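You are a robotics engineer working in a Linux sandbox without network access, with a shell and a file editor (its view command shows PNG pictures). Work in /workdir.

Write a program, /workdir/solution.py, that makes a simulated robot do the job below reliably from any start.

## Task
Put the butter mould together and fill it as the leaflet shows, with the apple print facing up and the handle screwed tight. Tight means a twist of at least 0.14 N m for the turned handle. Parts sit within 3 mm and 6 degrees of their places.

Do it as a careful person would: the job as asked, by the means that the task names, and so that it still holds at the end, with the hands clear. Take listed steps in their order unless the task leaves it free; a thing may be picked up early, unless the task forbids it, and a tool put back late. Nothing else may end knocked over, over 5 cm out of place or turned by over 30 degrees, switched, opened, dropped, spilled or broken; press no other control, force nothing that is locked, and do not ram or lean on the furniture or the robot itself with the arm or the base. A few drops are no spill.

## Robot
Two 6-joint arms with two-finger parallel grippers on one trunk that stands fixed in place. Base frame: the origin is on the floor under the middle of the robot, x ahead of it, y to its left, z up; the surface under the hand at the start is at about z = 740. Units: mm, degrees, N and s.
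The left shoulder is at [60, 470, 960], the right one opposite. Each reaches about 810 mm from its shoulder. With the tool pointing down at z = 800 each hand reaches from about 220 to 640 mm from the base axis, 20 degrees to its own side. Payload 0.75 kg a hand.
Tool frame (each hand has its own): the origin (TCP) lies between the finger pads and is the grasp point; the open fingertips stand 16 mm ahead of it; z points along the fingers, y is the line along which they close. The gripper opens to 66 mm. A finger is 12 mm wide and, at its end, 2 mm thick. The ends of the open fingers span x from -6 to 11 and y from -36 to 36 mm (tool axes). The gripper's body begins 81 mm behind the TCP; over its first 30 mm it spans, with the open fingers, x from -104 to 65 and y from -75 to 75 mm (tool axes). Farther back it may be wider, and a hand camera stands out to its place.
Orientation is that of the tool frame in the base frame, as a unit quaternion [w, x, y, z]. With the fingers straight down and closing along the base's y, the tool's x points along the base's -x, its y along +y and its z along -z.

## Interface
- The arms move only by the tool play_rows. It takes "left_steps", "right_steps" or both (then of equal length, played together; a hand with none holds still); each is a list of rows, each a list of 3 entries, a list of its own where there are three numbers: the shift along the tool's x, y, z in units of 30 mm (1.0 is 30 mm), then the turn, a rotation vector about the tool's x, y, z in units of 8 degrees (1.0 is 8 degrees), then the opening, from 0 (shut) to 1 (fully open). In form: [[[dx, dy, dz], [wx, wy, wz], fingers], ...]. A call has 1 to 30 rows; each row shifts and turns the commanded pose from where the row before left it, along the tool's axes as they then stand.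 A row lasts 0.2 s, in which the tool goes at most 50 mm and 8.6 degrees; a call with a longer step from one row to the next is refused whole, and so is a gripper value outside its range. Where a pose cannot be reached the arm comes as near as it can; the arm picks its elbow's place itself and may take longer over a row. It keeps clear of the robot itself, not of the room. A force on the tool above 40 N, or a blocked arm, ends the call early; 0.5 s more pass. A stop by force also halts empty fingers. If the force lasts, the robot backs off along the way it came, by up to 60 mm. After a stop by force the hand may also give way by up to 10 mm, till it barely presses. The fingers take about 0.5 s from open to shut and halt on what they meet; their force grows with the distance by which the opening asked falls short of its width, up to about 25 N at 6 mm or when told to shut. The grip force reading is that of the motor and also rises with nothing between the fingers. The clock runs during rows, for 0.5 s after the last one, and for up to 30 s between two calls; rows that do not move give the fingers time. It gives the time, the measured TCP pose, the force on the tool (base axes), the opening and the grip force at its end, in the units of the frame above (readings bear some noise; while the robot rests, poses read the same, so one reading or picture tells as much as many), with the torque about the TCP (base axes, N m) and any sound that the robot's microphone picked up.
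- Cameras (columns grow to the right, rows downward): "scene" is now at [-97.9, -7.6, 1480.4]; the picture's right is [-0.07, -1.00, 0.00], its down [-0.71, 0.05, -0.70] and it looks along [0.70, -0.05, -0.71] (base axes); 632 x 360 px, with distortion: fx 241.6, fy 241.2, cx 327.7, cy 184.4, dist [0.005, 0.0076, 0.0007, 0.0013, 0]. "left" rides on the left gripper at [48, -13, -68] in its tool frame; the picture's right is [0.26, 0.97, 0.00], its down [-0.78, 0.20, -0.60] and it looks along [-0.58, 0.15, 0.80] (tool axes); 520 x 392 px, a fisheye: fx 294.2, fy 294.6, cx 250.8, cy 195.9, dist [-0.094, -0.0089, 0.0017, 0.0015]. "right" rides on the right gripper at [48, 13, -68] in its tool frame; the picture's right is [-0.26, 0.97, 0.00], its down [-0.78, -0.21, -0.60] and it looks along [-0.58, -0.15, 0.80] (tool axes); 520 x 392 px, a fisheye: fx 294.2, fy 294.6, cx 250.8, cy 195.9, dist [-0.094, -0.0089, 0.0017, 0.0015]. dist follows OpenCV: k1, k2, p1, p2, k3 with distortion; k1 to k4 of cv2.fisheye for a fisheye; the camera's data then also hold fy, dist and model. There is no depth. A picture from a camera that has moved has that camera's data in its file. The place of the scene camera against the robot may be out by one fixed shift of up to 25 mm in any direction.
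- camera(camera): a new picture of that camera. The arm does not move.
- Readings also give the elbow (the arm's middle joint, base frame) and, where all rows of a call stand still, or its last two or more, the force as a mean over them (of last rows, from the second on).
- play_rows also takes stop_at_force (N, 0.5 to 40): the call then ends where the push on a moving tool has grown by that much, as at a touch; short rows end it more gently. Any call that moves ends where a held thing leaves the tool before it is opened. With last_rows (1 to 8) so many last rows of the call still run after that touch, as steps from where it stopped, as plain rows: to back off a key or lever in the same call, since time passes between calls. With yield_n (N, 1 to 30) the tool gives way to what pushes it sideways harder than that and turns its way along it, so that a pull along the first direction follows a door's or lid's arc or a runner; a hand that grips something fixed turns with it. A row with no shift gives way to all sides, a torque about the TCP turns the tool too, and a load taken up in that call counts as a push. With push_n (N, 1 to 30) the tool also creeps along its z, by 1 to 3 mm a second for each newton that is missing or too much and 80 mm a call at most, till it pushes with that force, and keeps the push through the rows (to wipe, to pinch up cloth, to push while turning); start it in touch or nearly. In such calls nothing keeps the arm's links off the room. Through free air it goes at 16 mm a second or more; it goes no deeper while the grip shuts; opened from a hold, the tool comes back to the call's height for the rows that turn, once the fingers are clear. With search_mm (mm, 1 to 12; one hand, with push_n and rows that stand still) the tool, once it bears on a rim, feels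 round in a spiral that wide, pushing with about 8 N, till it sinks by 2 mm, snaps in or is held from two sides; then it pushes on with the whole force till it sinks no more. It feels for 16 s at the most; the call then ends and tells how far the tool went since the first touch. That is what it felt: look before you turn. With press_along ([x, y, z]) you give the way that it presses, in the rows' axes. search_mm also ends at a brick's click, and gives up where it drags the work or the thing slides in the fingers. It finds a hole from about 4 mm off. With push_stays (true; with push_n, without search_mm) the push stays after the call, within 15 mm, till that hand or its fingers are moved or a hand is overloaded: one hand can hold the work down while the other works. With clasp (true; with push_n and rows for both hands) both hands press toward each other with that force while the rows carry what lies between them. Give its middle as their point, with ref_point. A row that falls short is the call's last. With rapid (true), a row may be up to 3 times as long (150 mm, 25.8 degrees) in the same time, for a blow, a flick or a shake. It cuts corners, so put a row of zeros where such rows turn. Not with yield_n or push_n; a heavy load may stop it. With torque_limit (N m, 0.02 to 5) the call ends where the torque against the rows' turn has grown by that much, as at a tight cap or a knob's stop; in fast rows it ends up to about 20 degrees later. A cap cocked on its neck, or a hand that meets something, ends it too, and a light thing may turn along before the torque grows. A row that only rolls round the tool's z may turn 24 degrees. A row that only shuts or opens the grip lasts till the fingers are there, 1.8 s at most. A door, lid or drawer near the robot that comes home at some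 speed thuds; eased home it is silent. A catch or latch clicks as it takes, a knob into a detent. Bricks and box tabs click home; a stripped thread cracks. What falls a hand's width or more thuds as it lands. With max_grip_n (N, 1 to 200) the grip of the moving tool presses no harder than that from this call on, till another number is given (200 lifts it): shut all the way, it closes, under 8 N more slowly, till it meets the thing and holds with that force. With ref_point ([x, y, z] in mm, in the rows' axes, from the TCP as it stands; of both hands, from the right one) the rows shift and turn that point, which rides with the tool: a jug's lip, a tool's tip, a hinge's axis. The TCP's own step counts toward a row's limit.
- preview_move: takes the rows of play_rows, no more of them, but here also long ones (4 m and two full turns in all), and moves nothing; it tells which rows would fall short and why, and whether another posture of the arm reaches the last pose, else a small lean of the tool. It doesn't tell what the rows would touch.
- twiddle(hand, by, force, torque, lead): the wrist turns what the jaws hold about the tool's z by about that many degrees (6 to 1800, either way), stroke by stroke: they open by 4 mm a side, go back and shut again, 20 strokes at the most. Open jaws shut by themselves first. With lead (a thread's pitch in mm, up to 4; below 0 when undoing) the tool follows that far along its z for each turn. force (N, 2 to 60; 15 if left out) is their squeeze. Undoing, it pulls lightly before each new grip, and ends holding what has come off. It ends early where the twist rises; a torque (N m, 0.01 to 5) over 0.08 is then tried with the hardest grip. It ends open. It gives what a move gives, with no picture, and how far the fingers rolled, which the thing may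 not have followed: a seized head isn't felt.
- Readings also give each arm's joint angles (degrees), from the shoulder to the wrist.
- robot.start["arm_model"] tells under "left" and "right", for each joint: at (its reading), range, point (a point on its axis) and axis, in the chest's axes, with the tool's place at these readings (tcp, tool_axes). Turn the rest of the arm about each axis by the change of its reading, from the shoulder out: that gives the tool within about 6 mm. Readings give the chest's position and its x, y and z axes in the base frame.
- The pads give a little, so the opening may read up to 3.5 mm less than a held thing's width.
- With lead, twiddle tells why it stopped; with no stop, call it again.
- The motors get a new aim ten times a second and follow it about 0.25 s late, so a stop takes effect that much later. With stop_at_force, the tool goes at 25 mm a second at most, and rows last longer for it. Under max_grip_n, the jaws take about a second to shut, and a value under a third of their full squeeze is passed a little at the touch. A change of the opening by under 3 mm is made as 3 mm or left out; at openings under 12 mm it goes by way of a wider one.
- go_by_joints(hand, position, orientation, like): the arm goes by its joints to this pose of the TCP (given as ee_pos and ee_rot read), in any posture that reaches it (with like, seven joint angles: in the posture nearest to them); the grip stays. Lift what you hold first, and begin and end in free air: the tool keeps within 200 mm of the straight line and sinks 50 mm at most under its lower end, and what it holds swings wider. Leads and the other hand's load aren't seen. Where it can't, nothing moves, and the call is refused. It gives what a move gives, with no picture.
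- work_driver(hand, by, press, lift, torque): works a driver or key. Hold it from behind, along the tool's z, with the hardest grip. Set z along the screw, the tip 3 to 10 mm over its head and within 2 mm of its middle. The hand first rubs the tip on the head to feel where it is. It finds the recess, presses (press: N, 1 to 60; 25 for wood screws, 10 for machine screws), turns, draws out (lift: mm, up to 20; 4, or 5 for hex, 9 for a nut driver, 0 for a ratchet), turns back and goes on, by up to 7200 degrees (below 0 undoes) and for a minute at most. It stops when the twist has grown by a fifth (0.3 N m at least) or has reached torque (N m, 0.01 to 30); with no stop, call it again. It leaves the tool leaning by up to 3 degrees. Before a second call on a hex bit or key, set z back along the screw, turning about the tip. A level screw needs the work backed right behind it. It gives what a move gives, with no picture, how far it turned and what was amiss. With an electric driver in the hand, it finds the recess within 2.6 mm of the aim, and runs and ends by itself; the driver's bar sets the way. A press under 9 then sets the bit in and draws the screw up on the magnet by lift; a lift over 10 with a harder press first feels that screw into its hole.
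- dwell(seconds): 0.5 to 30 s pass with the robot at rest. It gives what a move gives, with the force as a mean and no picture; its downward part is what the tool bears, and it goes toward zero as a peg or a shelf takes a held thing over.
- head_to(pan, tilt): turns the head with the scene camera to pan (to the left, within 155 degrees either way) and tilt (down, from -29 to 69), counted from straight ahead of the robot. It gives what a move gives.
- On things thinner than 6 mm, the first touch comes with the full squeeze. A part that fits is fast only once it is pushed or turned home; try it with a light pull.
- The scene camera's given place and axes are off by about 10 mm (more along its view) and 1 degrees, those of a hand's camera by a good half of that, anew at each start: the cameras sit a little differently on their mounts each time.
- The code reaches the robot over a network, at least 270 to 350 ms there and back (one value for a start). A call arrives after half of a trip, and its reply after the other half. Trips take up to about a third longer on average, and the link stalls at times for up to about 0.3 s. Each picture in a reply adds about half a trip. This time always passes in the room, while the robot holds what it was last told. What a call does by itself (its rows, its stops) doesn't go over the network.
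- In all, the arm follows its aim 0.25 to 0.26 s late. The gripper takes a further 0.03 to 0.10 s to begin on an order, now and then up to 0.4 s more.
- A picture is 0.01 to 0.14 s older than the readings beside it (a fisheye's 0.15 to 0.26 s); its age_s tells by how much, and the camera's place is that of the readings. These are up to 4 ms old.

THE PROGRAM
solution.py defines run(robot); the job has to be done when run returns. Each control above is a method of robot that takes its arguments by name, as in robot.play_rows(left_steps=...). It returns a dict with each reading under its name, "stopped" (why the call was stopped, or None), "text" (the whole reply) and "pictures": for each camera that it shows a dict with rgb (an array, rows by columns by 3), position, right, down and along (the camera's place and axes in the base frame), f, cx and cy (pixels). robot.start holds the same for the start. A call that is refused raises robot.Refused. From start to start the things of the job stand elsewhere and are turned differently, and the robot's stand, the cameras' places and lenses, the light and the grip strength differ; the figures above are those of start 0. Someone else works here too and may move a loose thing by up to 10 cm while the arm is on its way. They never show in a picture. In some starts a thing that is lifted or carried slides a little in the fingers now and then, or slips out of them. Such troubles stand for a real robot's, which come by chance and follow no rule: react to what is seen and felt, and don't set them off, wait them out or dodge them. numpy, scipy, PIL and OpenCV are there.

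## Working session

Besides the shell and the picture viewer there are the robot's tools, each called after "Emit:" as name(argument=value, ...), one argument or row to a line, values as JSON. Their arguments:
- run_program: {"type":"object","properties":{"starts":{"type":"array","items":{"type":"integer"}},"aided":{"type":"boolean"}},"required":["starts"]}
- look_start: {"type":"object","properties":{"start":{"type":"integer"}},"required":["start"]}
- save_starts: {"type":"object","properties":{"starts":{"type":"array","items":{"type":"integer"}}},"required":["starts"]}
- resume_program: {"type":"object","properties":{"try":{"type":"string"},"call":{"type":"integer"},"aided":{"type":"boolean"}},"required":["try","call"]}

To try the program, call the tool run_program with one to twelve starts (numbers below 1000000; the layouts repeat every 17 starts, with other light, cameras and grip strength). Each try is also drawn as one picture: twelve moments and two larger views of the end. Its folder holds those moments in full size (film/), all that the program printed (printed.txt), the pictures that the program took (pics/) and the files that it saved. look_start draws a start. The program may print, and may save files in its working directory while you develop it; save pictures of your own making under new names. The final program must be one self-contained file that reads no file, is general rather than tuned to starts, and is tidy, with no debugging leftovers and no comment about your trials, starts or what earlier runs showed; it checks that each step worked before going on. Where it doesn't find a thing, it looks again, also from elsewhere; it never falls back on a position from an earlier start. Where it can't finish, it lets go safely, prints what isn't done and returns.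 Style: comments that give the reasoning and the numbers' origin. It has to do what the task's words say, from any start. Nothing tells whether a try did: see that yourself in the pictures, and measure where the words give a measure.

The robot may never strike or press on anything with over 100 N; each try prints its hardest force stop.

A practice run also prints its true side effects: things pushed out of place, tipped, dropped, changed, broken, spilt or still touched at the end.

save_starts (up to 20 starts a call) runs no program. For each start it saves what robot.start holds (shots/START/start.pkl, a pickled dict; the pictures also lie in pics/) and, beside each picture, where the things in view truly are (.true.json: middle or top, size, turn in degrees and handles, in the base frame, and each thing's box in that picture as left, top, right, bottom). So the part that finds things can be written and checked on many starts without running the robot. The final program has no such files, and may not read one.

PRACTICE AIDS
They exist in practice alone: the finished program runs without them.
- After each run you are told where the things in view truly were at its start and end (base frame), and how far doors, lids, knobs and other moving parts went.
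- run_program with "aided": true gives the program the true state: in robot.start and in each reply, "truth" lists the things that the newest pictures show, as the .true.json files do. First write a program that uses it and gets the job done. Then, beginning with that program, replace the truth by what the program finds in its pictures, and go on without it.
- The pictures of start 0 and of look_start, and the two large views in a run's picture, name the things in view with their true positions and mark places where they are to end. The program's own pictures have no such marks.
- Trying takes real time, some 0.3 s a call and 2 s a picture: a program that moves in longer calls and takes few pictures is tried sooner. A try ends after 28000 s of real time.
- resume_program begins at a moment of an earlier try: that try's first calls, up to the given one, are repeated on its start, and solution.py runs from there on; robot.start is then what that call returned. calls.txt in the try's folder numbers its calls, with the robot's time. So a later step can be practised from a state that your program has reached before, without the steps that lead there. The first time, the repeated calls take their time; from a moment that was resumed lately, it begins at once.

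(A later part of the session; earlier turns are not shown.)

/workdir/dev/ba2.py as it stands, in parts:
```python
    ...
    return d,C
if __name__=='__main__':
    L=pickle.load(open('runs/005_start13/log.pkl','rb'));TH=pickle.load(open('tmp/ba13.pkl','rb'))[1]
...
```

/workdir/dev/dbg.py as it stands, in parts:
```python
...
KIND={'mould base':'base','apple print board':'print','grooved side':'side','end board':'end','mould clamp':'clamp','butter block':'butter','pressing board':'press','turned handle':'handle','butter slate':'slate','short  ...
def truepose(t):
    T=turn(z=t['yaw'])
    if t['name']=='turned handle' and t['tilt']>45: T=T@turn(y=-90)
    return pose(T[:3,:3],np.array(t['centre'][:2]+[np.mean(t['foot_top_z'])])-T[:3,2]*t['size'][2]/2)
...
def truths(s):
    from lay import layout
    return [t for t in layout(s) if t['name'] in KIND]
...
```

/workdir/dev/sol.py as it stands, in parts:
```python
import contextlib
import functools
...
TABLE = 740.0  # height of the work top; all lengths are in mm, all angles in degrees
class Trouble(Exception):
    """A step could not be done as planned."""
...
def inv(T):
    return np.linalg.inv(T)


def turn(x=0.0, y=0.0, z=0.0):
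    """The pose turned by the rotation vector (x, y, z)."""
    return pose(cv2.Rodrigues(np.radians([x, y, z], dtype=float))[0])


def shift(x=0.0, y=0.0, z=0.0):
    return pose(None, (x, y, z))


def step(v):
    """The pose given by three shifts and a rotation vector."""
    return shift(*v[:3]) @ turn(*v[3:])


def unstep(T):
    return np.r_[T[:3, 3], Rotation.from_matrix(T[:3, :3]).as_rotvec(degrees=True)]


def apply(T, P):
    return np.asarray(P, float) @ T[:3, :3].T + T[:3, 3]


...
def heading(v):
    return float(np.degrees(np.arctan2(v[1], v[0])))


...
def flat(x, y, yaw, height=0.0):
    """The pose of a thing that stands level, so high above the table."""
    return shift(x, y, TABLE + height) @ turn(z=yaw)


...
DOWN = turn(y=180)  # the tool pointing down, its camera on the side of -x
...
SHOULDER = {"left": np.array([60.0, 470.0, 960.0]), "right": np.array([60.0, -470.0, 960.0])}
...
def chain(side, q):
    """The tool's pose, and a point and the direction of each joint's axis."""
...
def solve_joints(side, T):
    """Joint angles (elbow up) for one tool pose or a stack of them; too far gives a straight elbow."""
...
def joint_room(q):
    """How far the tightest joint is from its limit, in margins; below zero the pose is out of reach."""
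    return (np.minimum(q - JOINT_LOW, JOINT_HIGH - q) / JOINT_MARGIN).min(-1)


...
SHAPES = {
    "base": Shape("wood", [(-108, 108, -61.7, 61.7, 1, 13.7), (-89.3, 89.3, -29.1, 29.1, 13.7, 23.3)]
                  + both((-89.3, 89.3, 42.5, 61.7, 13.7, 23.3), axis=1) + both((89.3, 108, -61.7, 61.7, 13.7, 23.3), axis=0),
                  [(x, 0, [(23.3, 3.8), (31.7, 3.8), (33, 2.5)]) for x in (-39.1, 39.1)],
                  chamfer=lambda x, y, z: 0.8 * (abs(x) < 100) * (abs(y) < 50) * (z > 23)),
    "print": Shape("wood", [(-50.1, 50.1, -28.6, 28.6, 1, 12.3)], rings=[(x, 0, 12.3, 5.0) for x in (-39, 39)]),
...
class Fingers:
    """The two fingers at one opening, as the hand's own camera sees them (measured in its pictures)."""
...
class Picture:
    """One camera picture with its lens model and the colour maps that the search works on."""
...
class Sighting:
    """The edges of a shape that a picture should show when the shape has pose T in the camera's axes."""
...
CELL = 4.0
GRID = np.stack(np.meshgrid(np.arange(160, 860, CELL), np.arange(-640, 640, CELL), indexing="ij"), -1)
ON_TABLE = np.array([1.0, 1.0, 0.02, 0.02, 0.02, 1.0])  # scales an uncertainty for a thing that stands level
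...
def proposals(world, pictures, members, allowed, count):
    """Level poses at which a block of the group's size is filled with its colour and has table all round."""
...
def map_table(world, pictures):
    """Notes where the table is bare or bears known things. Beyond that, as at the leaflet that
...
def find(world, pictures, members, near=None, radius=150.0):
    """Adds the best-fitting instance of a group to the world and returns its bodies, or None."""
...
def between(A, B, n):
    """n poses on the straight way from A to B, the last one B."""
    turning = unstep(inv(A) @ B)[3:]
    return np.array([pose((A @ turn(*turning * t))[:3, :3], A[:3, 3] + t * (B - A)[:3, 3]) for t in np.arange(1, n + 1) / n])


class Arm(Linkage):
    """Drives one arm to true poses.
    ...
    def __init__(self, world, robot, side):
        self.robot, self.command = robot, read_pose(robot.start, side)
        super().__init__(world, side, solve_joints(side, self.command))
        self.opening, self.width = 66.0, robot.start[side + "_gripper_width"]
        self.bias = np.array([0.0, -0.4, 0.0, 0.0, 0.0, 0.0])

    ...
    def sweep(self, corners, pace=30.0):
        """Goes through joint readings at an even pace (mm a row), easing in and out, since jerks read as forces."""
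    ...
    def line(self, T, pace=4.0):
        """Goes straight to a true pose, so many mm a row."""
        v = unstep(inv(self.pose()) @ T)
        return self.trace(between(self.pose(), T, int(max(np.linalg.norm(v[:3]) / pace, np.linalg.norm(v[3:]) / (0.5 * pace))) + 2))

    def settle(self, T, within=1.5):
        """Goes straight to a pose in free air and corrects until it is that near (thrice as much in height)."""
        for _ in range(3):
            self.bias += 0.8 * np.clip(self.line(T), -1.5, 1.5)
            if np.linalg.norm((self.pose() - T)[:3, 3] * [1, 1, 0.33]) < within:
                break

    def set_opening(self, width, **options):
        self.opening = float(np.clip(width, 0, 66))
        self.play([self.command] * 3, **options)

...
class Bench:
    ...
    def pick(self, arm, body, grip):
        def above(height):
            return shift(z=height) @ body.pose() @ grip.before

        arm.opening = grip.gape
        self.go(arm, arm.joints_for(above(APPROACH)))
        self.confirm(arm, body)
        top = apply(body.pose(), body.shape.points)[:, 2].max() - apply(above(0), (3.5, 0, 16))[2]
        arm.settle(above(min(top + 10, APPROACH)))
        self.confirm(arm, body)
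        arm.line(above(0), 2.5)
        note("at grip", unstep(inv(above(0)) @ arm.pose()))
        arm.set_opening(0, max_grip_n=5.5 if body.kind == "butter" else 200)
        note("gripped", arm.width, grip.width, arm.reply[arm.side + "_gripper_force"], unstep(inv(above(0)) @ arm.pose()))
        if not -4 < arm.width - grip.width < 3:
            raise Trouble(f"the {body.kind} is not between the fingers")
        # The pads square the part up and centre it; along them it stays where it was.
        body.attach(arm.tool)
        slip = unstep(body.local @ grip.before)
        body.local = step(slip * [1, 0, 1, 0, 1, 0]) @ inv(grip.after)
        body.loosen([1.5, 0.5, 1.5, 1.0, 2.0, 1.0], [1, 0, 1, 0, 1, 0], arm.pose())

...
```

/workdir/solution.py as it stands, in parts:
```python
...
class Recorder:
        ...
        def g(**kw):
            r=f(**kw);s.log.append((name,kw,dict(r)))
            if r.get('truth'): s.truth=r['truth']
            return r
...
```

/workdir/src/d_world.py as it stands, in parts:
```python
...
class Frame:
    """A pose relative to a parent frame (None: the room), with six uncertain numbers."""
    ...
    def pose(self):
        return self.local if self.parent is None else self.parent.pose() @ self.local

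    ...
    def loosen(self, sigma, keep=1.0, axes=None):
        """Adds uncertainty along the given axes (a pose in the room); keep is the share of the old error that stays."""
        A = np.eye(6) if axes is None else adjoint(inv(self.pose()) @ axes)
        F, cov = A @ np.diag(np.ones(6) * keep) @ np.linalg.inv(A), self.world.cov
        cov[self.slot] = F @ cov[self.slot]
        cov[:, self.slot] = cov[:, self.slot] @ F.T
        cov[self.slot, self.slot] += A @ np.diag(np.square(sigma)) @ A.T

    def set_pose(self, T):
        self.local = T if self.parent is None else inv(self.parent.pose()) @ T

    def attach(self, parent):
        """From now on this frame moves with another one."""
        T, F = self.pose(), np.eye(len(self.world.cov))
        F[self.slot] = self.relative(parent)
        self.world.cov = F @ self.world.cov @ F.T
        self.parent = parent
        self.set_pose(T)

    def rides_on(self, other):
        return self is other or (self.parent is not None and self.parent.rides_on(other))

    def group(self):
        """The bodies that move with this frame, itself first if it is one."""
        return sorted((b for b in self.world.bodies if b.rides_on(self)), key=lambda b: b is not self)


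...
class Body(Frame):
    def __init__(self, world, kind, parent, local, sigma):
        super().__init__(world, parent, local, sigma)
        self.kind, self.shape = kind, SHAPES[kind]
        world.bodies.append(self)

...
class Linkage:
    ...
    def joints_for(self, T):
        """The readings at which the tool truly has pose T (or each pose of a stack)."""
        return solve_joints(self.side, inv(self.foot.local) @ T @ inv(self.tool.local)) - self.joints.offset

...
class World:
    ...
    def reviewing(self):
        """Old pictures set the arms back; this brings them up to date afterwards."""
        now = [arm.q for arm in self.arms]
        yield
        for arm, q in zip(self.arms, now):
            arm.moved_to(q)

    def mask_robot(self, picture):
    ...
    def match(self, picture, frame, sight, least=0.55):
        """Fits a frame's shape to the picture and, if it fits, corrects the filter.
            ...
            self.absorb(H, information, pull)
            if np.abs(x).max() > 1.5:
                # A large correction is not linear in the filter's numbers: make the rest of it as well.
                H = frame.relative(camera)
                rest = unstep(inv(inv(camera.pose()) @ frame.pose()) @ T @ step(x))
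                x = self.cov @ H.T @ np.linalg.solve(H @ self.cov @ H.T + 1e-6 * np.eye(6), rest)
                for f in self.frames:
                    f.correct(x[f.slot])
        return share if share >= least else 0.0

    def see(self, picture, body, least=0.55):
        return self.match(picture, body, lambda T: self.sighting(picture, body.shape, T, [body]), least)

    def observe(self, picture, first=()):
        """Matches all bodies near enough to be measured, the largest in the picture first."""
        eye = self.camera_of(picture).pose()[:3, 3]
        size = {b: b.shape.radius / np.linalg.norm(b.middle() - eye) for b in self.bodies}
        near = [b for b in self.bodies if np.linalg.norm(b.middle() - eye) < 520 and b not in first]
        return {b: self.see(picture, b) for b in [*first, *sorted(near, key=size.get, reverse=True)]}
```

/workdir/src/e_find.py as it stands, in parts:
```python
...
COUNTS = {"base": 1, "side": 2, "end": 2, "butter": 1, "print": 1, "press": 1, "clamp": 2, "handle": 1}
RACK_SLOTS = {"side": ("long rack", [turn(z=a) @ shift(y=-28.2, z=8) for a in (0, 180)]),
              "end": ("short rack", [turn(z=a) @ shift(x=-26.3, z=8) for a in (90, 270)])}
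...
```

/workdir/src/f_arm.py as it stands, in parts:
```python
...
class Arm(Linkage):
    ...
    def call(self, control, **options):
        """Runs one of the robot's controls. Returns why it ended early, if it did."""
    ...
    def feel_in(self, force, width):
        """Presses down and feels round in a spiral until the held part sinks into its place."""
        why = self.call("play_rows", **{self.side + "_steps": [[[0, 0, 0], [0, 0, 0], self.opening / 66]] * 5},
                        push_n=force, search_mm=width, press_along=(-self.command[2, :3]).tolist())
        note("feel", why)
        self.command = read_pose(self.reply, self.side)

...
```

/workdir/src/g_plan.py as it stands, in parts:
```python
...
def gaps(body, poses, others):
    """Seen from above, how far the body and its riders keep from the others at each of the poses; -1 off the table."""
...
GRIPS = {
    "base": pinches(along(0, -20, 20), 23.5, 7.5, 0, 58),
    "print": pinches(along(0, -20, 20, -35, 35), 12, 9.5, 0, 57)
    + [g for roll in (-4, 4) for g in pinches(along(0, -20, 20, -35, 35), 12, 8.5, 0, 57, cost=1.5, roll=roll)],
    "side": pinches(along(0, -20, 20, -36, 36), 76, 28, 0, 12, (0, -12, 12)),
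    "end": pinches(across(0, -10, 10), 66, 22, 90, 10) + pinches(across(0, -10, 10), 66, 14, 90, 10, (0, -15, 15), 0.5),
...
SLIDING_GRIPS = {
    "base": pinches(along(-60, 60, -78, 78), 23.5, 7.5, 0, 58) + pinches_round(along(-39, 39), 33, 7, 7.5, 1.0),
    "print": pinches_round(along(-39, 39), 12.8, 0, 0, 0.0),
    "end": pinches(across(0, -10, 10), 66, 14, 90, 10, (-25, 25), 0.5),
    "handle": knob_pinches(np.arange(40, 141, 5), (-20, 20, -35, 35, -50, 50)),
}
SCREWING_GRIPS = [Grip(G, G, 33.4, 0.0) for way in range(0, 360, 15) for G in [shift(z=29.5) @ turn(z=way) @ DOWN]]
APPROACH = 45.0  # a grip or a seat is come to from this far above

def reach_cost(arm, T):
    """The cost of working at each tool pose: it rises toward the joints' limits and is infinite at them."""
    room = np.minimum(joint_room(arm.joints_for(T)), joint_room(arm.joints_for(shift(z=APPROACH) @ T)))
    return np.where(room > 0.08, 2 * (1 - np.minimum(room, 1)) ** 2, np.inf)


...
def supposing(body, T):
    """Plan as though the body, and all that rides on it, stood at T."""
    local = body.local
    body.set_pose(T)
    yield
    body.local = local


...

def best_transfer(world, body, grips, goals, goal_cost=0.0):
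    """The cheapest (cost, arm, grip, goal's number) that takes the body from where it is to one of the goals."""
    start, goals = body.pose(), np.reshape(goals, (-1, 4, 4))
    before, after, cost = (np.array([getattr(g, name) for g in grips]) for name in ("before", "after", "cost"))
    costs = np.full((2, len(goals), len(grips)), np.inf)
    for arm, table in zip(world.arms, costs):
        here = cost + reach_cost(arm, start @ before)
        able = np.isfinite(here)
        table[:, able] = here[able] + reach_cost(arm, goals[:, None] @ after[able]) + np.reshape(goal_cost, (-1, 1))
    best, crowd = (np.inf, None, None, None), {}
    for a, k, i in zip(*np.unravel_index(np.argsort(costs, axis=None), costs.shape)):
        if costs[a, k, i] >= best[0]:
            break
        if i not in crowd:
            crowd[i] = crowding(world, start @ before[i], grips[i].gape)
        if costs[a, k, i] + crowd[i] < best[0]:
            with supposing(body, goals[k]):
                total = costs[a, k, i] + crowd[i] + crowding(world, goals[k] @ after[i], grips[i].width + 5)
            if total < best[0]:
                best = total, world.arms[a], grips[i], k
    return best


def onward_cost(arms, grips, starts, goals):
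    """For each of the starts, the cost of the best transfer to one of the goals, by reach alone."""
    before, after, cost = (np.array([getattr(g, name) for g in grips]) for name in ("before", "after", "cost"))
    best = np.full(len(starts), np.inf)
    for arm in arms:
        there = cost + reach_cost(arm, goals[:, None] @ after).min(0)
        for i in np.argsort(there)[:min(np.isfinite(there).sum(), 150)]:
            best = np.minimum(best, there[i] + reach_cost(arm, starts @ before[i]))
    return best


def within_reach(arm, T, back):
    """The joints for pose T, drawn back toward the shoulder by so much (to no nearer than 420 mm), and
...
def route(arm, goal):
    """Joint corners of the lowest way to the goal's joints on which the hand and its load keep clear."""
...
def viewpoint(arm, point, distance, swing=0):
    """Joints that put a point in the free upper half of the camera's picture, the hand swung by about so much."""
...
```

```bash
cd /workdir && cat > src/h_job.py <<'E'
# ----------------------------------------------------------- seeing the table

def hand_pose(x, y, z, azimuth=0.0, lean=0.0):
    return shift(x, y, z) @ turn(z=azimuth) @ turn(y=-lean) @ DOWN


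# Views (x, y, z, azimuth, lean) that cover the left half of the table from different sides.
SURVEY = np.array([(330, 380, 980, 0, 0), (290, 130, 980, 0, 0), (330, 200, 960, -50, 10), (490, 160, 970, 0, 0),
                   (480, 330, 960, -70, 0), (530, 400, 970, -10, 0), (400, 200, 970, 70, 0)])
PARKED = (260, 640, 1000, 40, 0)


class Bench:
    """Both arms, and what they know of the table. One arm works at a time; the other one is parked."""

    def __init__(self, robot):
        self.robot, self.world = robot, World()
        self.arms = [Arm(self.world, robot, side) for side in ("left", "right")]

    def bodies(self, kind):
        return [b for b in self.world.bodies if b.kind == kind]

    def missing(self):
        return [kind for kind, count in COUNTS.items() if len(self.bodies(kind)) < count]

    def nearest_arm(self, point):
        return self.arms[int(point[1] < 0)]

    def mirrored(self, arm, x, y, z, azimuth, lean):
        """The joints for a pose given for the left arm."""
        k = np.sign(SHOULDER[arm.side][1])
        return within_reach(arm, hand_pose(x, k * y, z, k * azimuth, lean), 0)

    def park(self, arm):
        if not arm.parked:
            arm.sweep(route(arm, self.mirrored(arm, *PARKED)))
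            arm.parked = True

    def go(self, arm, q):
        self.park(arm.other)
        arm.parked = False
        arm.sweep(route(arm, q))

    def look(self, arm, *first):
        """Takes a picture and corrects all that it shows. Returns it, and how well each body fitted."""
        picture = arm.picture()
        return picture, self.world.observe(picture, first)

    def views_of(self, arm, point, distances):
        """Looks at a point from straight ahead, from the left and from the right."""
        for distance, swing in zip(distances, (0, 60, -60)):
            self.go(arm, viewpoint(arm, point, distance, swing))
            yield self.look(arm)

    def scene_picture(self):
        for arm in self.arms:
            self.park(arm)
        data = self.robot.camera(camera="scene")["pictures"]["scene"]
        if self.world.scene_camera is None:
            U, _, V = np.linalg.svd(np.c_[data["right"], data["down"], data["along"]])
            self.world.scene_camera = Frame(self.world, None, pose(U @ V, data["position"]), [15, 15, 18, 0.8, 0.8, 0.8])
        picture = Picture(data)
        self.world.mask_robot(picture)
        return picture

    def calibrate(self):
        """Each hand camera learns its place from its fingers' outlines, and each arm its offsets from the base,
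        which is large and easy to find. Returns the pictures of the base."""
        self.arms[0].call("head_to", pan=0, tilt=48)
        hints = [T[0][:3, 3] for T in proposals(self.world, [self.scene_picture()], guises("base", 1)[0], True, 3)]
        hints += [np.array([x, y, TABLE]) for x, y in ((450, 0), (400, 220), (400, -220))]
        pictures = []
        for arm in self.arms:
            self.go(arm, self.mirrored(arm, *SURVEY[0]))
            for width in (30, 66):
                arm.set_opening(width)
                picture, fingers = arm.picture(mask=False), Fingers(arm.width)
                self.world.match(picture, arm.tool, lambda T: Sighting(picture, fingers, T))
            while not self.bodies("base"):
                if not hints:
                    raise Trouble("the base is not to be found")
                self.go(arm, viewpoint(arm, hints[0], 340))
                find(self.world, [arm.picture()], guises("base", 1)[0], hints.pop(0))
            pictures += [picture for picture, _ in self.views_of(arm, self.bodies("base")[0].middle(), (340, 260, 260))]
        return pictures

    def take_stock(self, looks, pictures=(), near=None):
        """Forgets the things that the looks did not show in their places, and searches the pictures for all that lacks."""
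        world, tally = self.world, collections.Counter()
        pictures = [*pictures, *(picture for picture, _ in looks)]
        for _, seen in looks:
            tally.update({body: 1 if share else -1 for body, share in seen.items() if share is not None})
        for body in list(world.bodies):
            boards = body.group()[1:] if "rack" in body.kind else []
            if sum(tally[b] for b in boards or [body]) < 0 and body.root().kind != "base" or body.kind == "base" and tally[body] < 0:
                note("lost", body.kind)
                self.forget(body)
        with world.reviewing():
            for kind in COUNTS:
                for _ in range(COUNTS[kind]):
                    lacking = COUNTS[kind] - len(self.bodies(kind))
                    if lacking and not any(find(world, pictures, group, near) for group in self.guises(kind, lacking)):
                        break
            if not self.bodies("slate"):
                find(world, pictures, guises("slate", 1)[0], near)
        return pictures

    def forget(self, body):
        if body.kind == "base":
            self.mould = [(b.kind, inv(body.pose()) @ b.pose()) for b in body.group()]
        self.world.bodies = [b for b in self.world.bodies if not b.rides_on(body)]

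    def guises(self, kind, count):
        return [self.mould] if kind == "base" else guises(kind, count) if self.bodies("base") else []

    def survey(self, pictures=()):
        """Looks over the whole table, and again from shifted places as long as something lacks."""
        for offset in ((0, 0, 0, 0, 0), (-40, 50, -30, 25, 10), (30, -40, -40, -25, 15)):
            looks = []
            for arm in sorted(self.arms, key=lambda arm: arm.parked):
                for view in SURVEY + offset:
                    self.go(arm, self.mirrored(arm, *view))
                    looks.append(self.look(arm))
            scene = self.scene_picture()
            for base in self.bodies("base"):
                self.world.see(scene, base)
            pictures = self.take_stock(looks, [scene, *pictures])
            with self.world.reviewing():
                map_table(self.world, pictures)
            if not self.missing():
                return
            pictures = []
        raise Trouble("not to be found: " + ", ".join(self.missing()))


# ---------------------------------------------------------------- single acts

class Hands(Bench):
    """Picking up, setting down, sliding and fitting. Each act raises Trouble unless it is seen or felt to work."""

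    def confirm(self, arm, *bodies):
        """Takes a picture, which has to show the first body in its place and none of the others out of place."""
        seen = self.look(arm, *bodies)[1]
        note("confirm", {b.kind: seen[b] for b in bodies if seen[b] is not None})
        if not seen[bodies[0]]:
            raise Trouble(f"the {bodies[0].kind} is not where it was")
        return seen

    def check_hold(self, arm):
        """Measures how the part sits in the fingers, between which it may have slid or swung."""
        if arm.width < arm.grip.width - 5:
            raise Trouble(f"the {arm.held.kind} has slipped out")
        picture = arm.picture()
        for play in (1.0, 4.0, 10.0):
            arm.held.loosen(play * np.array([1, 0.1, 1, 0.2, 1.3, 0.2]), axes=arm.pose())
            if self.world.see(picture, arm.held, 0.7 if play < 10 else 0.6):
                note("hold", play, unstep(inv(arm.held.local @ arm.grip.after)))
                return self.world.observe(picture, skip=arm.held)
        raise Trouble(f"the {arm.held.kind} is not seen in the hand")

    def reach_for(self, arm, body, grip):
        """Brings the open fingers down round a part, steering by the hand's camera."""
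        def above(height):
            return shift(z=height) @ body.pose() @ grip.before

        arm.opening = grip.gape
        self.go(arm, arm.joints_for(above(APPROACH)))
        if body.kind == "handle":
            body.loosen([3, 3, 0, 0, 0, 3], axes=pose(None, body.middle()))  # it rolls
        self.confirm(arm, body)
        top = apply(body.pose(), body.shape.points)[:, 2].max() - apply(above(0), (3.5, 0, 16))[2]
        arm.settle(above(min(top + 10, APPROACH)))
        self.confirm(arm, body)
        arm.settle(above(0), 2.0, 2)
        note("at grip", unstep(inv(above(0)) @ arm.pose()))
        if np.linalg.norm((arm.pose() - above(0))[:3, 3]) > 5:
            raise Trouble(f"the fingers do not get down to the {body.kind}")

    def shut_on(self, arm, body):
        # Butter dents from 7 N on.
        arm.set_opening(0, max_grip_n=5.5 if body.kind == "butter" else 200)
        note("gripped", arm.width, arm.reply[arm.side + "_gripper_force"])

    def pick(self, arm, body, grip):
        self.reach_for(arm, body, grip)
        self.shut_on(arm, body)
        if not -4 < arm.width - grip.width < 3:
            raise Trouble(f"the {body.kind} is not square between the fingers")
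        # The pads square the part up and centre it; along them it stays where it was.
        support = body.root()
        body.attach(arm.tool)
        body.local = step(unstep(body.local @ grip.before) * [1, 0, 1, 0, 1, 0]) @ inv(grip.after)
        body.loosen(np.array([1.0, 0.5, 1.0, 1.0, 1.5, 1.0]) * (2 if grip.skew else 1), [1, 0, 1, 0, 1, 0], arm.pose())
        arm.held, arm.grip = body, grip
        if support is not body:
            support.loosen((1.5 + abs(grip.skew) / 2) * ON_TABLE)
        arm.line(shift(z=30) @ arm.pose())
        self.check_hold(arm)

    def withdraw(self, arm):
        """Opens the fingers a little and takes them straight up."""
        arm.held = None
        if arm.opening < arm.width + 5:
            arm.set_opening(arm.width + 11)
        arm.line(shift(z=APPROACH) @ arm.pose(), 5)

    def set_down(self, arm, goal):
        """Stands the held part on the table."""
        def above(height):
            return shift(z=height) @ goal @ inv(body.local)

        body = arm.held
        self.go(arm, arm.joints_for(above(25)))
        self.check_hold(arm)
        arm.settle(above(8), 2.0)
        arm.line(above(-4), 2)
        if body.pose()[2, 3] > goal[2, 3] + 2:
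            arm.line(above(-8), 2)
        note("set down", unstep(inv(goal) @ body.pose()))
        body.attach(None)
        body.set_pose(shift(*(body.pose() - goal)[:2, 3]) @ goal)
        body.loosen(2.5 * ON_TABLE, [1, 1, 0, 0, 0, 1], pose(None, body.middle()))
        self.withdraw(arm)
        self.confirm(arm, body)

    def carry(self, arm, body, grip, goal):
        self.pick(arm, body, grip)
        self.set_down(arm, goal)

    def slide(self, arm, body, grip, goal):
        """Slides a thing, and the rack that it may stand in, along the table."""
        self.reach_for(arm, body, grip)
        if grip.width:
            self.shut_on(arm, body)
        start, end = (shift(z=0 if grip.width else -7) @ T for T in (arm.pose(), goal @ grip.after))
        arm.line(start)
        arm.line(end, 3, start)
        root = body.root()
        root.set_pose(goal @ inv(body.pose()) @ root.pose())
        root.loosen(4 * ON_TABLE, axes=pose(None, root.middle()))
        self.withdraw(arm)
        self.confirm(arm, body)

    def lower_into(self, arm, seat, entry, drop):
        """Lowers the held part until it is so much (drop) above its seat; at entry it first meets other parts."""
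        def above(height):
            return shift(z=height) @ seat() @ inv(body.local)

        def miss():
            return unstep(inv(seat()) @ body.pose())

        body, base = arm.held, self.bodies("base")[0]
        self.go(arm, arm.joints_for(above(entry + 25)))
        for _ in range(3):
            seen = self.check_hold(arm)
            note("wait", miss(), {b.kind: seen[b] for b in base.group() if seen.get(b) is not None})
            shares = [seen.get(b) for b in base.group()]
            if 0.0 in shares and not any(shares):
                raise Trouble("the mould is not where it was")
            for height in (entry + 10, entry + 5):
                arm.settle(above(height), 0.8)
                self.check_hold(arm)
                note("hover", miss())
            # Friction may keep the hand 5 mm behind its command; more than that, and the part bears on a rim.
            while height > drop - 3 and miss()[2] < height + 7:
                height = max(height - 11, drop - 4)
                arm.line(above(height), 2)
                note("down", height, miss(), np.array(arm.reply[arm.side + "_force"]))
            if miss()[2] > drop + 2 and body.kind != "butter":
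                arm.feel_in(8, 4)
            self.shaken(base)
            self.check_hold(arm)
            note("end", miss())
            if miss()[2] < drop + 3:
                return
            arm.line(above(entry + 15), 3)
        raise Trouble(f"the {body.kind} does not go in")

    def shaken(self, base):
        """After a push the mould may have slid a little, and its parts within their play."""
        base.loosen(0.7 * ON_TABLE)
        for part in base.group()[1:]:
            part.loosen([0.3, 0.3, 0.05, 0.3, 0.1, 0.1])


E
cat > src/i_steps.py <<'E'
# ------------------------------------------------------------------- the job

# The leaflet's steps. Each kind's seats on the base: their places along it and their height; how far above
# its seat a part first meets others; and how far above it the fingers have to let go, since they do not
# fit between the walls and the butter or the pressing board.
Fit = collections.namedtuple("Fit", "places height entry drop")
FITS = {
    "print": Fit([0], 24, 9, 0),
    "side": Fit([0], 14, 22, 0),
    "end": Fit([-56.9, 56.9], 24, 66, 0),
    "clamp": Fit([-74.35, 74.35], 65, 25, 0),
    "butter": Fit([0], 36, 54, 23),
    "press": Fit([0], 80, 10, 4),
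    "handle": Fit([0], 95.5, 15, 12),
}
EASY = 3.0  # a transfer that costs less than this is made at once


class Job(Hands):
    """Decides what to do next from what is on the table now, so that it can go on after any mishap."""

    def __init__(self, robot):
        super().__init__(robot)
        self.mould, self.site, self.tight = guises("base", 1)[0], None, False

    @property
    def base(self):
        return self.bodies("base")[0]

    def seats(self, kind):
        """The poses that a kind of part may take, in the base's axes: for each place both ways round."""
        fit, placed = FITS[kind], self.base.group()
        sides = sorted((b.local for b in placed if b.kind == "side"), key=lambda T: T[1, 3])
        if kind == "side":
            return np.array([turn(z=a) @ shift(y=-35.8, z=fit.height) for a in (0, 0, 180, 180)])
        seats = [shift(x, 0, fit.height) for x in fit.places]
        if kind == "handle":
            seats = [b.local @ shift(z=15.5) for b in placed if b.kind == "press"] or seats
        elif len(sides) == 2 and kind != "print":
            # The sides have a millimetre of play, and their grooves and notches with them.
            pairs = [(apply(sides[0], (x, 0, 70)), apply(sides[1], (-x, 0, 70))) for x in fit.places]
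            seats = [shift(*(a + b)[:2] / 2, fit.height) @ turn(z=(heading(b - a) - 90) * (len(pairs) > 1)) for a, b in pairs]
        return np.array([seat @ turn(z=a) for seat in seats for a in (0, 180)])

    def seat_of(self, body):
        """The number of the place that the body is seated in, or None. The fits themselves bound it sideways."""
        for k, seat in enumerate(self.seats(body.kind) if body.parent is self.base else ()):
            if (np.abs(unstep(inv(seat) @ body.local)) < [5, 5, 2.8, 5, 5, 360 if body.kind == "handle" else 6]).all():
                return k // 2

    def open_seats(self, kind):
        filled = [self.seat_of(body) for body in self.bodies(kind)]
        return [k for k in range(2 * COUNTS[kind]) if k // 2 not in filled]

    def spots(self, body, worth, margin=30):
        """Free places on the table for a body, and what each costs; worth(poses) is the cost of going on from there."""
        poses = np.array([flat(x, y, yaw) for x in range(260, 580, 30) for y in range(-450, 451, 30) for yaw in range(0, 360, 30)])
        poses = np.vstack([poses @ group[0][1] for group in guises(body.kind, 1) if len(group) == 1])
        poses = poses[gaps(body, poses, self.world.bodies) > margin]
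        with supposing(self.base, self.base.pose() if self.site is None else self.site):
            poses = poses[gaps(body, poses, [self.base]) > 60]
        cost = worth(poses) + np.linalg.norm(poses[:, :3, 3] - body.middle(), axis=1) / 300
        best = np.argsort(cost)[:300]
        return poses[best], cost[best]

    def slides(self, root):
        """Poses to which a thing can be slid without meeting others. A rack stays within 42 mm and 24 degrees of its home."""
        start, rack = root.pose(), "rack" in root.kind
        middle = root.middle()
        poses = np.array([shift(*middle) @ turn(z=way) @ shift(far) @ turn(z=spin - way) @ shift(*-middle) @ start
                          for far in ((10, 25, 40) if rack else (25, 50, 80, 120)) for way in range(0, 360, 30)
                          for spin in ((0, -12, 12, -23, 23) if rack else (0, -20, 20, -40, 40))])
        if rack:
            moved = np.array([unstep(inv(root.home) @ T) for T in poses])
            poses = poses[(np.linalg.norm(moved[:, :2], axis=1) < 42) & (np.abs(moved[:, 5]) < 24)]
        ways = np.array([between(start, T, 4) for T in poses]).reshape(-1, 4, 4)
        room = gaps(root, np.vstack([[start], ways]), self.world.bodies)
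        return poses[room[1:].reshape(-1, 4).min(1) >= min(room[0], 10)]

    def bring_nearer(self, body, grips, goals, rise, direct):
        """Carries or slides a part to where it is easier to take, if that beats the direct cost. Returns whether it did."""
        def worth(poses):
            # Where it is still out of reach, nearer is better.
            far = np.min([np.linalg.norm(poses[:, :3, 3] - shoulder, axis=1) for shoulder in SHOULDER.values()], 0)
            onward = onward_cost(self.arms, grips, poses, goals, rise)
            if body.kind == "handle" and grips is SCREWING_GRIPS:
                upright = np.array([flat(400, y, yaw) for y in (-250, 250) for yaw in range(0, 360, 60)])
                onward = np.where(poses[:, 2, 2] > 0.9, onward, 3 + onward_cost(self.arms, GRIPS["handle"], poses, upright))
            return 1 + np.minimum(onward, far / 8 - 50)

        root, options = body.root(), []
        if root is body or root is self.base:
            spots, cost = self.spots(body, worth)
            options.append((best_transfer(self.world, body, GRIPS[body.kind], spots, cost), self.carry, body, spots))
        if root is body or "rack" in root.kind:
            slides = self.slides(root) @ inv(root.pose())
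            cost = worth(slides @ body.pose()) + (2 if root is body else 0)
            for member in root.group()[root is not body:]:
                holds, poses = GRIPS[member.kind] + SLIDING_GRIPS.get(member.kind, []), slides @ member.pose()
                options.append((best_transfer(self.world, member, holds, poses, cost), self.slide, member, poses))
        (cost, arm, grip, k), act, member, poses = min(options, key=lambda option: option[0][0])
        note("nearer", body.kind, direct, cost, act.__name__, arm and (arm.side, unstep(inv(member.pose()) @ poses[k]), grip.skew))
        if cost >= 1.3 * direct:
            return False
        act(arm, member, grip, poses[k])
        return True

    def prepare_site(self):
        """Gets the base to where both arms work well on it, with room round it. Returns whether anything was to do."""
        base = self.base
        sites = np.array([base.pose()] + [flat(x, y, yaw) for x in range(300, 400, 20) for y in range(-60, 61, 20)
                                          for yaw in range(0, 180, 15)])
        cost = 1.5 * (np.arange(len(sites)) > 0)
        for kind, fit in FITS.items():
            grips = [g for g in (SCREWING_GRIPS if kind == "handle" else GRIPS[kind]) if g.cost < 1]
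            after, price = np.array([g.after for g in grips]), np.array([g.cost for g in grips])
            arms = {self.nearest_arm(b.middle()) for b in self.bodies(kind)}
            for arm, seat in itertools.product(arms, self.seats(kind)[::2]):
                cost += (price + reach_cost(arm, sites[:, None] @ seat @ after, fit.entry + 25)).min(1) / (2 * len(arms))
        # The print board goes on first; the other parts have to be picked up beside the standing walls.
        movable = [b for b in self.world.bodies if b.kind in FITS and b.parent is None]
        near = np.array([gaps(base, sites, [b]) < (12 if b.kind == "print" else 35) for b in movable])
        fixed = gaps(base, sites, [b for b in self.world.bodies if b not in movable]) < 10
        fixed[0] = False
        k = np.argmin(cost + 1.5 * near.sum(0) + 1000 * fixed)
        self.site = sites[k]
        note("site", k, unstep(sites[k])[[0, 1, 5]], cost[k], [b.kind for b, n in zip(movable, near[:, k]) if n])
        for body in itertools.compress(movable, near[:, k]):
            grips = SCREWING_GRIPS if body.kind == "handle" else GRIPS[body.kind]
            if self.bring_nearer(body, grips, self.site @ self.seats(body.kind), FITS[body.kind].entry + 25, np.inf):
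                return True
            raise Trouble(f"the {body.kind} cannot be cleared away")
        if k == 0:
            return False
        goals = np.array([self.site, self.site @ turn(z=180)])
        cost, arm, grip, k = best_transfer(self.world, base, GRIPS["base"], goals)
        if arm:
            self.carry(arm, base, grip, goals[k])
        elif not self.bring_nearer(base, GRIPS["base"], goals, APPROACH, np.inf):
            raise Trouble("the base is out of reach")
        return True

    def deliver(self, kind):
        """Fits one more part of a kind, or does what has to come first."""
        fit, numbers = FITS[kind], self.open_seats(kind)
        grips, rise = SCREWING_GRIPS if kind == "handle" else GRIPS[kind], fit.entry + 25 - fit.drop
        goals = self.base.pose() @ self.seats(kind)[numbers] @ shift(z=fit.drop)
        plans = [(best_transfer(self.world, b, grips, goals, 0, rise), b) for b in self.bodies(kind) if self.seat_of(b) is None]
        # The harder board comes first, while the other one can still serve to slide their rack by.
        for (cost, arm, grip, k), body in sorted(plans, key=lambda plan: -plan[0][0]):
            note("plan", kind, cost, arm and (arm.side, unstep(grip.after), grip.skew))
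            if cost > EASY and self.bring_nearer(body, grips, goals, rise, cost):
                return
            if arm:
                self.pick(arm, body, grip)
                return self.fit(arm, lambda: self.base.pose() @ self.seats(kind)[numbers[k]])
        raise Trouble(f"the {kind} is out of reach")

    def fit(self, arm, seat):
        body, fit = arm.held, FITS[arm.held.kind]
        self.lower_into(arm, seat, fit.entry, fit.drop)
        if body.kind == "handle":
            raise SystemExit
        # Let go, the part settles somewhere between where it was held and its seat.
        miss = unstep(inv(seat()) @ body.pose())
        body.attach(self.base)
        body.set_pose(seat() @ step(miss * [0.5, 0.5, 0, 0, 0, 0.5]))
        body.loosen([1, 1, 1.5, 1, 1, 1], 0)
        self.withdraw(arm)
        self.confirm(arm, body)
        note("seated", body.kind, unstep(inv(seat()) @ body.pose()))
        if self.seat_of(body) is None:
            raise Trouble(f"the {body.kind} is not seated")

    def advance(self):
        """Does the next thing that is to be done. Returns False when nothing is left."""
        if len(self.base.group()) == 1 and self.prepare_site():
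            return True
        self.site = None
        for kind in FITS:
            if self.open_seats(kind):
                self.deliver(kind)
                return True
        return False
E
python - <<'E'
p='/workdir/src/g_plan.py';s=open(p).read()
s=s.replace('''def reach_cost(arm, T):
    """The cost of working at each tool pose: it rises toward the joints' limits and is infinite at them."""
    room = np.minimum(joint_room(arm.joints_for(T)), joint_room(arm.joints_for(shift(z=APPROACH) @ T)))''','''def reach_cost(arm, T, rise=APPROACH):
    """The cost of working at and above each tool pose: it rises toward the joints' limits and is infinite at them."""
    room = np.minimum(joint_room(arm.joints_for(T)), joint_room(arm.joints_for(shift(z=max(rise, APPROACH)) @ T)))''')
s=s.replace('goals, goal_cost=0.0):','goals, goal_cost=0.0, rise=APPROACH):').replace('goals[:, None] @ after[able])','goals[:, None] @ after[able], rise)')
s=s.replace('def onward_cost(arms, grips, starts, goals):','def onward_cost(arms, grips, starts, goals, rise=APPROACH):').replace('goals[:, None] @ after).min(0)','goals[:, None] @ after, rise).min(0)')
s=s.replace('''    best, crowd = (np.inf, None, None, None), {}
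''','''    best, crowd, tries = (np.inf, None, None, None), {}, 1500
''').replace('''        if costs[a, k, i] >= best[0]:
''','''        if costs[a, k, i] >= best[0] or not tries:
''').replace('''            with supposing(body, goals[k]):
''','''            tries -= 1
            with supposing(body, goals[k]):
''').replace('grips[i].width + 5)','grips[i].width and grips[i].width + 5)')
open(p,'w').write(s)
p='/workdir/src/d_world.py';s=open(p).read()
s=s.replace('''        self.kind, self.shape = kind, SHAPES[kind]
''','''        self.kind, self.shape, self.home = kind, SHAPES[kind], self.pose()
''')
s=s.replace('def observe(self, picture, first=()):','def observe(self, picture, first=(), skip=None):').replace('< 520 and b not in first]','< 520 and b not in (*first, skip)]')
s=s.replace('''        return share if share >= least else 0.0
''','''        return share if share >= least else 0.0 if seen.in_view > 0.25 else None
''')
open(p,'w').write(s)
p='/workdir/src/a_geometry.py';s=open(p).read()
s=s.replace('import contextlib','import collections\nimport contextlib');open(p,'w').write(s)
E
cat > dev/note.py <<'E'
np.set_printoptions(suppress=True,linewidth=170,precision=1)
def _f(x):
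    if isinstance(x,(float,np.floating)): return round(float(x),2)
    if isinstance(x,dict): return ' '.join(f'{k}:{_f(v)}' for k,v in x.items())
    if isinstance(x,tuple): return ' '.join(str(_f(v)) for v in x)
    if isinstance(x,np.ndarray): return '['+' '.join(f'{v:.1f}' for v in x.ravel())+']'
    return x
ROBOT=None
def note(*a):
    print(f'[{len(ROBOT.log) if ROBOT else 0}]',*[_f(x) for x in a])
E
cat > dev/build.py <<'E'
import glob,sys
parts=sorted(glob.glob('/workdir/src/[a-y]_*.py'))
s=''.join(open(p).read() for p in parts).rstrip()+'\n'
open('/workdir/dev/sol.py','w').write(s+'\n\n'+open('/workdir/dev/note.py').read())
extra=''.join('\n\n'+open(a).read() for a in sys.argv[1:])
open('/workdir/solution.py','w').write(s+extra)
E
cat > dev/kin.py <<'E'
"offline kinematic rehearsal of the plans on the true layouts (no pictures, ideal arms)"
from dbg import *
import sol
class KRobot:
    def __init__(s):
        s.T={k:hand_pose(330,y,1030) for k,y in(('left',150),('right',-235))};s.w={'left':66,'right':66};s.rows=0;s.start=s.reply()
    def reply(s):
        r={'stopped':None}
        for k,T in s.T.items():
            q=solve_joints(k,T)-Arm.SAG;M=chain(k,q)[0];x,y,z,w=Rotation.from_matrix(M[:3,:3]).as_quat()
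            r.update({k+'_ee_pos':M[:3,3],k+'_ee_rot':[w,x,y,z],k+'_gripper_width':s.w[k],k+'_force':[0,0,0],k+'_gripper_force':0})
        return r
    def play_rows(s,**kw):
        for k in s.T:
            for d,w,o in kw.get(k+'_steps',[]):
                s.T[k]=s.T[k]@step(np.r_[np.array(d)*30,np.array(w)*8]);s.w[k]=max(o*66,s.hold);s.rows+=1
        return s.reply()
    hold=0
class KJob(Job):
    def confirm(s,*a): pass
    def check_hold(s,arm): return {}
    def reach_for(s,arm,body,grip):
        s.robot.hold=0;Job.reach_for(s,arm,body,grip);s.robot.hold=grip.width
    def fit(s,arm,seat):
        body=arm.held;f=FITS[body.kind];s.lower_into(arm,seat,f.entry,f.drop);body.attach(s.base);body.set_pose(seat());s.withdraw(arm)
def mk(s):
    J=KJob(KRobot());W=J.world;T=truths(s)
    for t in T:
        if 'rack' not in t['name']: Body(W,KIND[t['name']],None,truepose(t),np.zeros(6))
    for kind,(name,slots) in RACK_SLOTS.items():
        a,b=J.bodies(kind);U=a.pose()@inv(slots[0])
        if np.linalg.norm((U@slots[1]-b.pose())[:3,3])>10: U=a.pose()@turn(z=180)@inv(slots[0])
        r=Body(W,name,None,U,np.zeros(6));a.attach(r);b.attach(r)
    W.free=(GRID[...,0]>212)&(GRID[...,0]<790)&(abs(GRID[...,1])<600)
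    W.relief=np.minimum(1.7*CELL*cv2.distanceTransform(((GRID[...,0]>680)&(abs(GRID[...,1]+50)<215)).astype(np.uint8),cv2.DIST_L2,3),200)
    return J
if __name__=='__main__':
    verbose='v' in sys.argv
    def note(*a):
        if a[0]=='site' and a[1] or a[0]=='nearer' and a[3]<1.3*a[2] or a[0]=='plan' and 2<a[2]<99 or verbose and a[0] in('site','nearer','plan'): print('  ',*[sol._f(x) for x in a])
    sol.note=note
    for s in [int(a) for a in sys.argv[1:] if a!='v'] or range(17):
        J=mk(s);t0=time.time();print('layout',s)
        try:
            for n in range(25):
                if not J.advance(): break
            print('   done' if n<24 else '   LOOP',n,'acts',J.robot.rows,'rows',round(time.time()-t0),'s')
        except Trouble as e: print('   TROUBLE',e)
E
python dev/build.py && python dev/kin.py 11 0 v
```

```text
layout 11
   site 55 [300.0 20.0 90.0] 2.5 []
   site 0 [300.0 20.0 -90.0] 1.0 []
   plan print 0.0 left [3.5 0.0 18.5 0.0 180.0 0.0] 0
   plan side 0.19 left [-3.5 0.0 64.0 -180.0 0.0 0.0] 0
   plan side 0.0 left [3.5 0.0 64.0 0.0 180.0 0.0] 0
   plan end 1.5 right [-0.0 -4.8 59.1 -113.4 -113.4 -25.1] 0
   plan end 0.76 right [-0.0 -4.8 59.1 -113.4 -113.4 -25.1] 0
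   plan clamp 0.25 right [-0.0 -0.6 44.2 119.3 119.3 -15.7] 0
   plan clamp 1.47 right [-0.0 -7.5 41.6 -113.4 -113.4 -25.1] 0
   plan butter 0.01 right [-3.5 0.0 48.0 -180.0 0.0 0.0] 0
   plan press 0.0 left [3.5 0.0 23.5 0.0 180.0 0.0] 0
   plan handle inf None
   nearer handle inf -13.4 carry right [-0.3 79.8 454.9 108.0 -0.0 0.0] 0
   plan handle inf None
   nearer handle inf -15.01 slide right [0.0 0.0 -25.0 0.0 0.0 -0.0] 0
   plan handle inf None
   nearer handle inf -15.09 slide right [0.0 25.0 0.0 0.0 0.0 -0.0] 0
   plan handle inf None
   nearer handle inf -15.0 slide right [0.0 -25.0 0.0 0.0 0.0 -0.0] 0
   plan handle inf None
   nearer handle inf -15.09 slide right [0.0 25.0 0.0 0.0 0.0 -0.0] 0
   plan handle inf None
   nearer handle inf -15.0 slide right [0.0 -25.0 0.0 0.0 0.0 -0.0] 0
   plan handle inf None
   nearer handle inf -15.09 slide right [0.0 25.0 0.0 0.0 0.0 -0.0] 0
   plan handle inf None
   nearer handle inf -15.0 slide right [0.0 -25.0 0.0 0.0 0.0 -0.0] 0
   plan handle inf None
   nearer handle inf -15.09 slide right [0.0 25.0 0.0 0.0 0.0 0.0] 0
   plan handle inf None
   nearer handle inf -15.0 slide right [0.0 -25.0 0.0 0.0 0.0 -0.0] 0
   plan handle inf None
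   nearer handle inf -15.09 slide right [0.0 25.0 0.0 0.0 0.0 -0.0] 0
   plan handle inf None
   nearer handle inf -15.0 slide right [0.0 -25.0 0.0 0.0 0.0 -0.0] 0
   plan handle inf None
   nearer handle inf -15.09 slide right [0.0 25.0 0.0 0.0 0.0 -0.0] 0
   plan handle inf None
   nearer handle inf -15.0 slide right [0.0 -25.0 0.0 0.0 0.0 -0.0] 0
   plan handle inf None
   nearer handle inf -15.09 slide right [0.0 25.0 0.0 0.0 0.0 -0.0] 0
   LOOP 24 acts 3976 rows 12 s
layout 0
   site 215 [340.0 0.0 150.0] 1.56 ['butter']
   nearer butter inf -9.11 carry right [-344.8 22.0 0.0 0.0 0.0 13.0] 0
   site 215 [340.0 0.0 150.0] 1.56 []
   nearer base inf 5.73 slide right [-28.7 74.7 0.0 0.0 0.0 -20.0] 0
   site 215 [340.0 0.0 150.0] 1.56 []
   site 0 [340.0 0.0 -30.0] 0.06 []
   plan print 0.0 left [-3.5 0.0 18.5 -180.0 0.0 0.0] 0
   plan side inf None
   nearer side inf 1.7 slide left [20.0 -36.7 0.0 0.0 0.0 23.0] 0
   plan side 0.3 left [3.8 0.0 63.8 -0.0 -165.0 -0.0] 0
   plan side 0.02 left [-3.7 0.0 64.1 179.8 -0.0 7.9] 0
   plan end 0.02 right [-0.0 -3.1 60.7 124.7 124.7 -5.4] 0
   plan end 0.02 right [0.0 3.1 60.7 -124.7 124.7 5.4] 0
   plan clamp 0.02 right [0.0 2.6 43.2 -124.7 124.7 5.4] 0
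   plan clamp 0.02 right [-0.0 -2.6 43.2 124.7 124.7 -5.4] 0
   plan butter 1.5 right [4.4 0.0 48.1 -0.0 -175.0 -0.0] 0
   plan press 0.01 left [-3.5 0.0 23.5 -180.0 0.0 0.0] 0
   plan handle inf None
   nearer handle inf -10.69 carry right [-0.3 -177.3 -378.9 69.0 -0.0 0.0] 0
   plan handle inf None
   nearer handle inf -11.9 carry right [0.0 -0.0 -0.0 -0.0 0.0 -0.0] 0
   plan handle inf None
   nearer handle inf -11.9 carry right [0.0 -0.0 0.0 -0.0 0.0 -0.0] 0
   plan handle inf None
   nearer handle inf -11.9 carry right [0.0 -0.0 -0.0 -0.0 0.0 -0.0] 0
   plan handle inf None
   nearer handle inf -11.9 carry right [0.0 -0.0 -0.0 -0.0 0.0 -0.0] 0
   plan handle inf None
   nearer handle inf -11.9 carry right [0.0 0.0 -0.0 -0.0 0.0 -0.0] 0
   plan handle inf None
   nearer handle inf -11.9 carry right [0.0 0.0 0.0 -0.0 0.0 -0.0] 0
   plan handle inf None
   nearer handle inf -11.9 carry right [0.0 0.0 0.0 -0.0 0.0 -0.0] 0
   plan handle inf None
   nearer handle inf -11.9 carry right [0.0 -0.0 0.0 -0.0 0.0 -0.0] 0
   plan handle inf None
   nearer handle inf -11.9 carry right [0.0 0.0 0.0 -0.0 0.0 -0.0] 0
   plan handle inf None
   nearer handle inf -11.9 carry right [0.0 0.0 -0.0 -0.0 0.0 -0.0] 0
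   plan handle inf None
   nearer handle inf -11.9 carry right [0.0 -0.0 -0.0 -0.0 0.0 -0.0] 0
   LOOP 24 acts 4182 rows 13 s
```

```bash
cd /workdir && sed -i 's|return 1 + np.minimum(onward, far / 8 - 50)|return 1 + np.minimum(onward, 15 + np.maximum(far - 500, 0) / 8)|' src/i_steps.py && python dev/build.py && python dev/kin.py 2>&1 | cut -c1-110 | awk '/^layout/{printf "\n%s:",$0;next}{sub(/^ +/,"");printf " | %s",$0}' | sed -E 's/ \[[-0-9. ]{20,}\]//g' | cut -c1-700
```

```text
layout 0: | site 215 [340.0 0.0 150.0] 1.56 ['butter'] | nearer butter inf 1.26 carry right 0 | site 215 [340.0 0.0 150.0] 1.56 [] | nearer base inf 5.73 slide right 0 | site 215 [340.0 0.0 150.0] 1.56 [] | nearer side inf 1.7 slide left 0 | nearer handle inf 6.21 slide right 0 | nearer handle inf 6.0 slide right 0 | nearer handle inf 1.13 carry right 0 | done 17 acts 3313 rows 7 s
layout 1: | site 228 [340.0 20.0 165.0] 1.86 [] | nearer end inf 4.72 slide right -25 | plan clamp 2.57 left 30 | plan butter 2.15 right 0 | nearer handle inf 1.45 carry right 0 | done 13 acts 2783 rows 3 s
layout 2: | site 205 [340.0 0.0 0.0] 1.68 ['print'] | nearer print inf 1.54 carry left 0 | site 205 [340.0 0.0 0.0] 1.68 [] | plan clamp 3.21 right -45 | nearer handle inf 1.96 carry right 0 | done 13 acts 2761 rows 5 s
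layout 3: | site 19 [300.0 -40.0 90.0] 1.56 [] | plan print 4.89 left 0 | nearer print 4.89 4.56 slide left 0 | plan end 2.59 right 0 | nearer handle inf 6.77 slide right 0 | nearer handle inf 6.0 slide right 0 | nearer handle inf 1.72 carry right 0 | done 15 acts 3092 rows 7 s
layout 4: | site 216 [340.0 0.0 165.0] 1.68 [] | plan clamp 3.2 right 0 | nearer handle inf 9.54 slide right -50 | nearer handle inf 1.22 carry right 0 | done 13 acts 2896 rows 5 s
layout 5: | site 19 [300.0 -40.0 90.0] 1.56 [] | plan print 3.45 left 0 | plan clamp 4.83 right -45 | nearer handle inf 1.09 carry right 0 | done 12 acts 2564 rows 4 s
layout 6: | site 358 [380.0 -40.0 135.0] 1.88 [] | plan side 4.85 left 12 | nearer side 4.85 1.88 slide left 0 | plan clamp 3.02 right -30 | nearer handle inf 6.0 slide right 0 | nearer handle inf 1.99 carry right 0 | done 14 acts 2891 rows 6 s
layout 7: | site 31 [300.0 -20.0 90.0] 1.9 [] | plan end 3.82 right -15 | nearer end 3.82 2.41 slide right 0 | plan clamp 3.95 right 30 | plan clamp 2.95 left 0 | nearer handle inf 1.08 carry right 0 | done 13 acts 2807 rows 4 s
layout 8: | site 19 [300.0 -40.0 90.0] 1.58 ['butter'] | nearer butter inf 1.52 carry left 0 | site 19 [300.0 -40.0 90.0] 1.58 [] | nearer handle inf 1.06 carry right 0 | done 13 acts 2826 rows 4 s
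layout 9: | site 19 [300.0 -40.0 90.0] 1.58 [] | plan end 3.35 right -15 | nearer end 3.35 2.49 slide right 0 | plan clamp 3.08 right 0 | nearer handle inf 6.37 slide right 0 | nearer handle inf 6.0 slide right 0 | nearer handle inf 1.22 carry right 0 | done 15 acts 3034 rows 6 s
layout 10: | site 218 [340.0 20.0 15.0] 2.2 ['print'] | nearer print inf 1.47 carry left 0 | site 218 [340.0 20.0 15.0] 2.2 [] | nearer end inf 4.33 slide right 0 | nearer handle inf 6.0 slide right 0 | nearer handle inf 1.88 carry right 0 | done 15 acts 2957 rows 7 s
layout 11: | site 55 [300.0 20.0 90.0] 2.5 [] | nearer handle inf 2.41 carry right 0 | done 12 acts 2811 rows 4 s
layout 12: | site 216 [340.0 0.0 165.0] 1.68 ['butter'] | nearer butter inf 1.65 carry right 0 | site 216 [340.0 0.0 165.0] 1.68 [] | plan end 5.5 right -15 | nearer end 5.5 4.13 slide right 0 | plan clamp 4.58 left -45 | nearer handle inf 1.35 carry right 0 | done 14 acts 3062 rows 5 s
layout 13: | site 19 [300.0 -40.0 90.0] 1.56 ['print', 'butter'] | nearer print inf 1.35 carry left 0 | site 19 [300.0 -40.0 90.0] 1.56 ['butter'] | nearer butter inf 1.58 carry right 0 | site 19 [300.0 -40.0 90.0] 1.56 [] | plan end 4.15 right -15 | nearer end 4.15 1.45 slide right 0 | nearer handle inf 6.0 slide right 0 | nearer handle inf 6.0 slide right 0 | nearer handle inf 1.52 carry right 0 | done 17 acts 3274 rows 9 s
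layout 14: | site 215 [340.0 0.0 150.0] 1.56 [] | nearer handle inf 1.12 carry right 0 | done 12 acts 2605 rows 3 s
layout 15: | site 19 [300.0 -40.0 90.0] 1.56 ['butter'] | nearer butter inf 1.71 carry right 0 | site 19 [300.0 -40.0 90.0] 1.56 [] | nearer handle inf 1.67 carry right 0 | done 13 acts 2996 rows 5 s
layout 16: | site 19 [300.0 -40.0 90.0] 1.56 [] | plan print 5.7 right 0 | nearer print 5.7 6.1 slide left 0 | plan side 2.08 left 0 | plan clamp 3.44 right -30 | nearer handle inf 1.08 carry right 0 | done 13 acts 2875 rows 5 s
```

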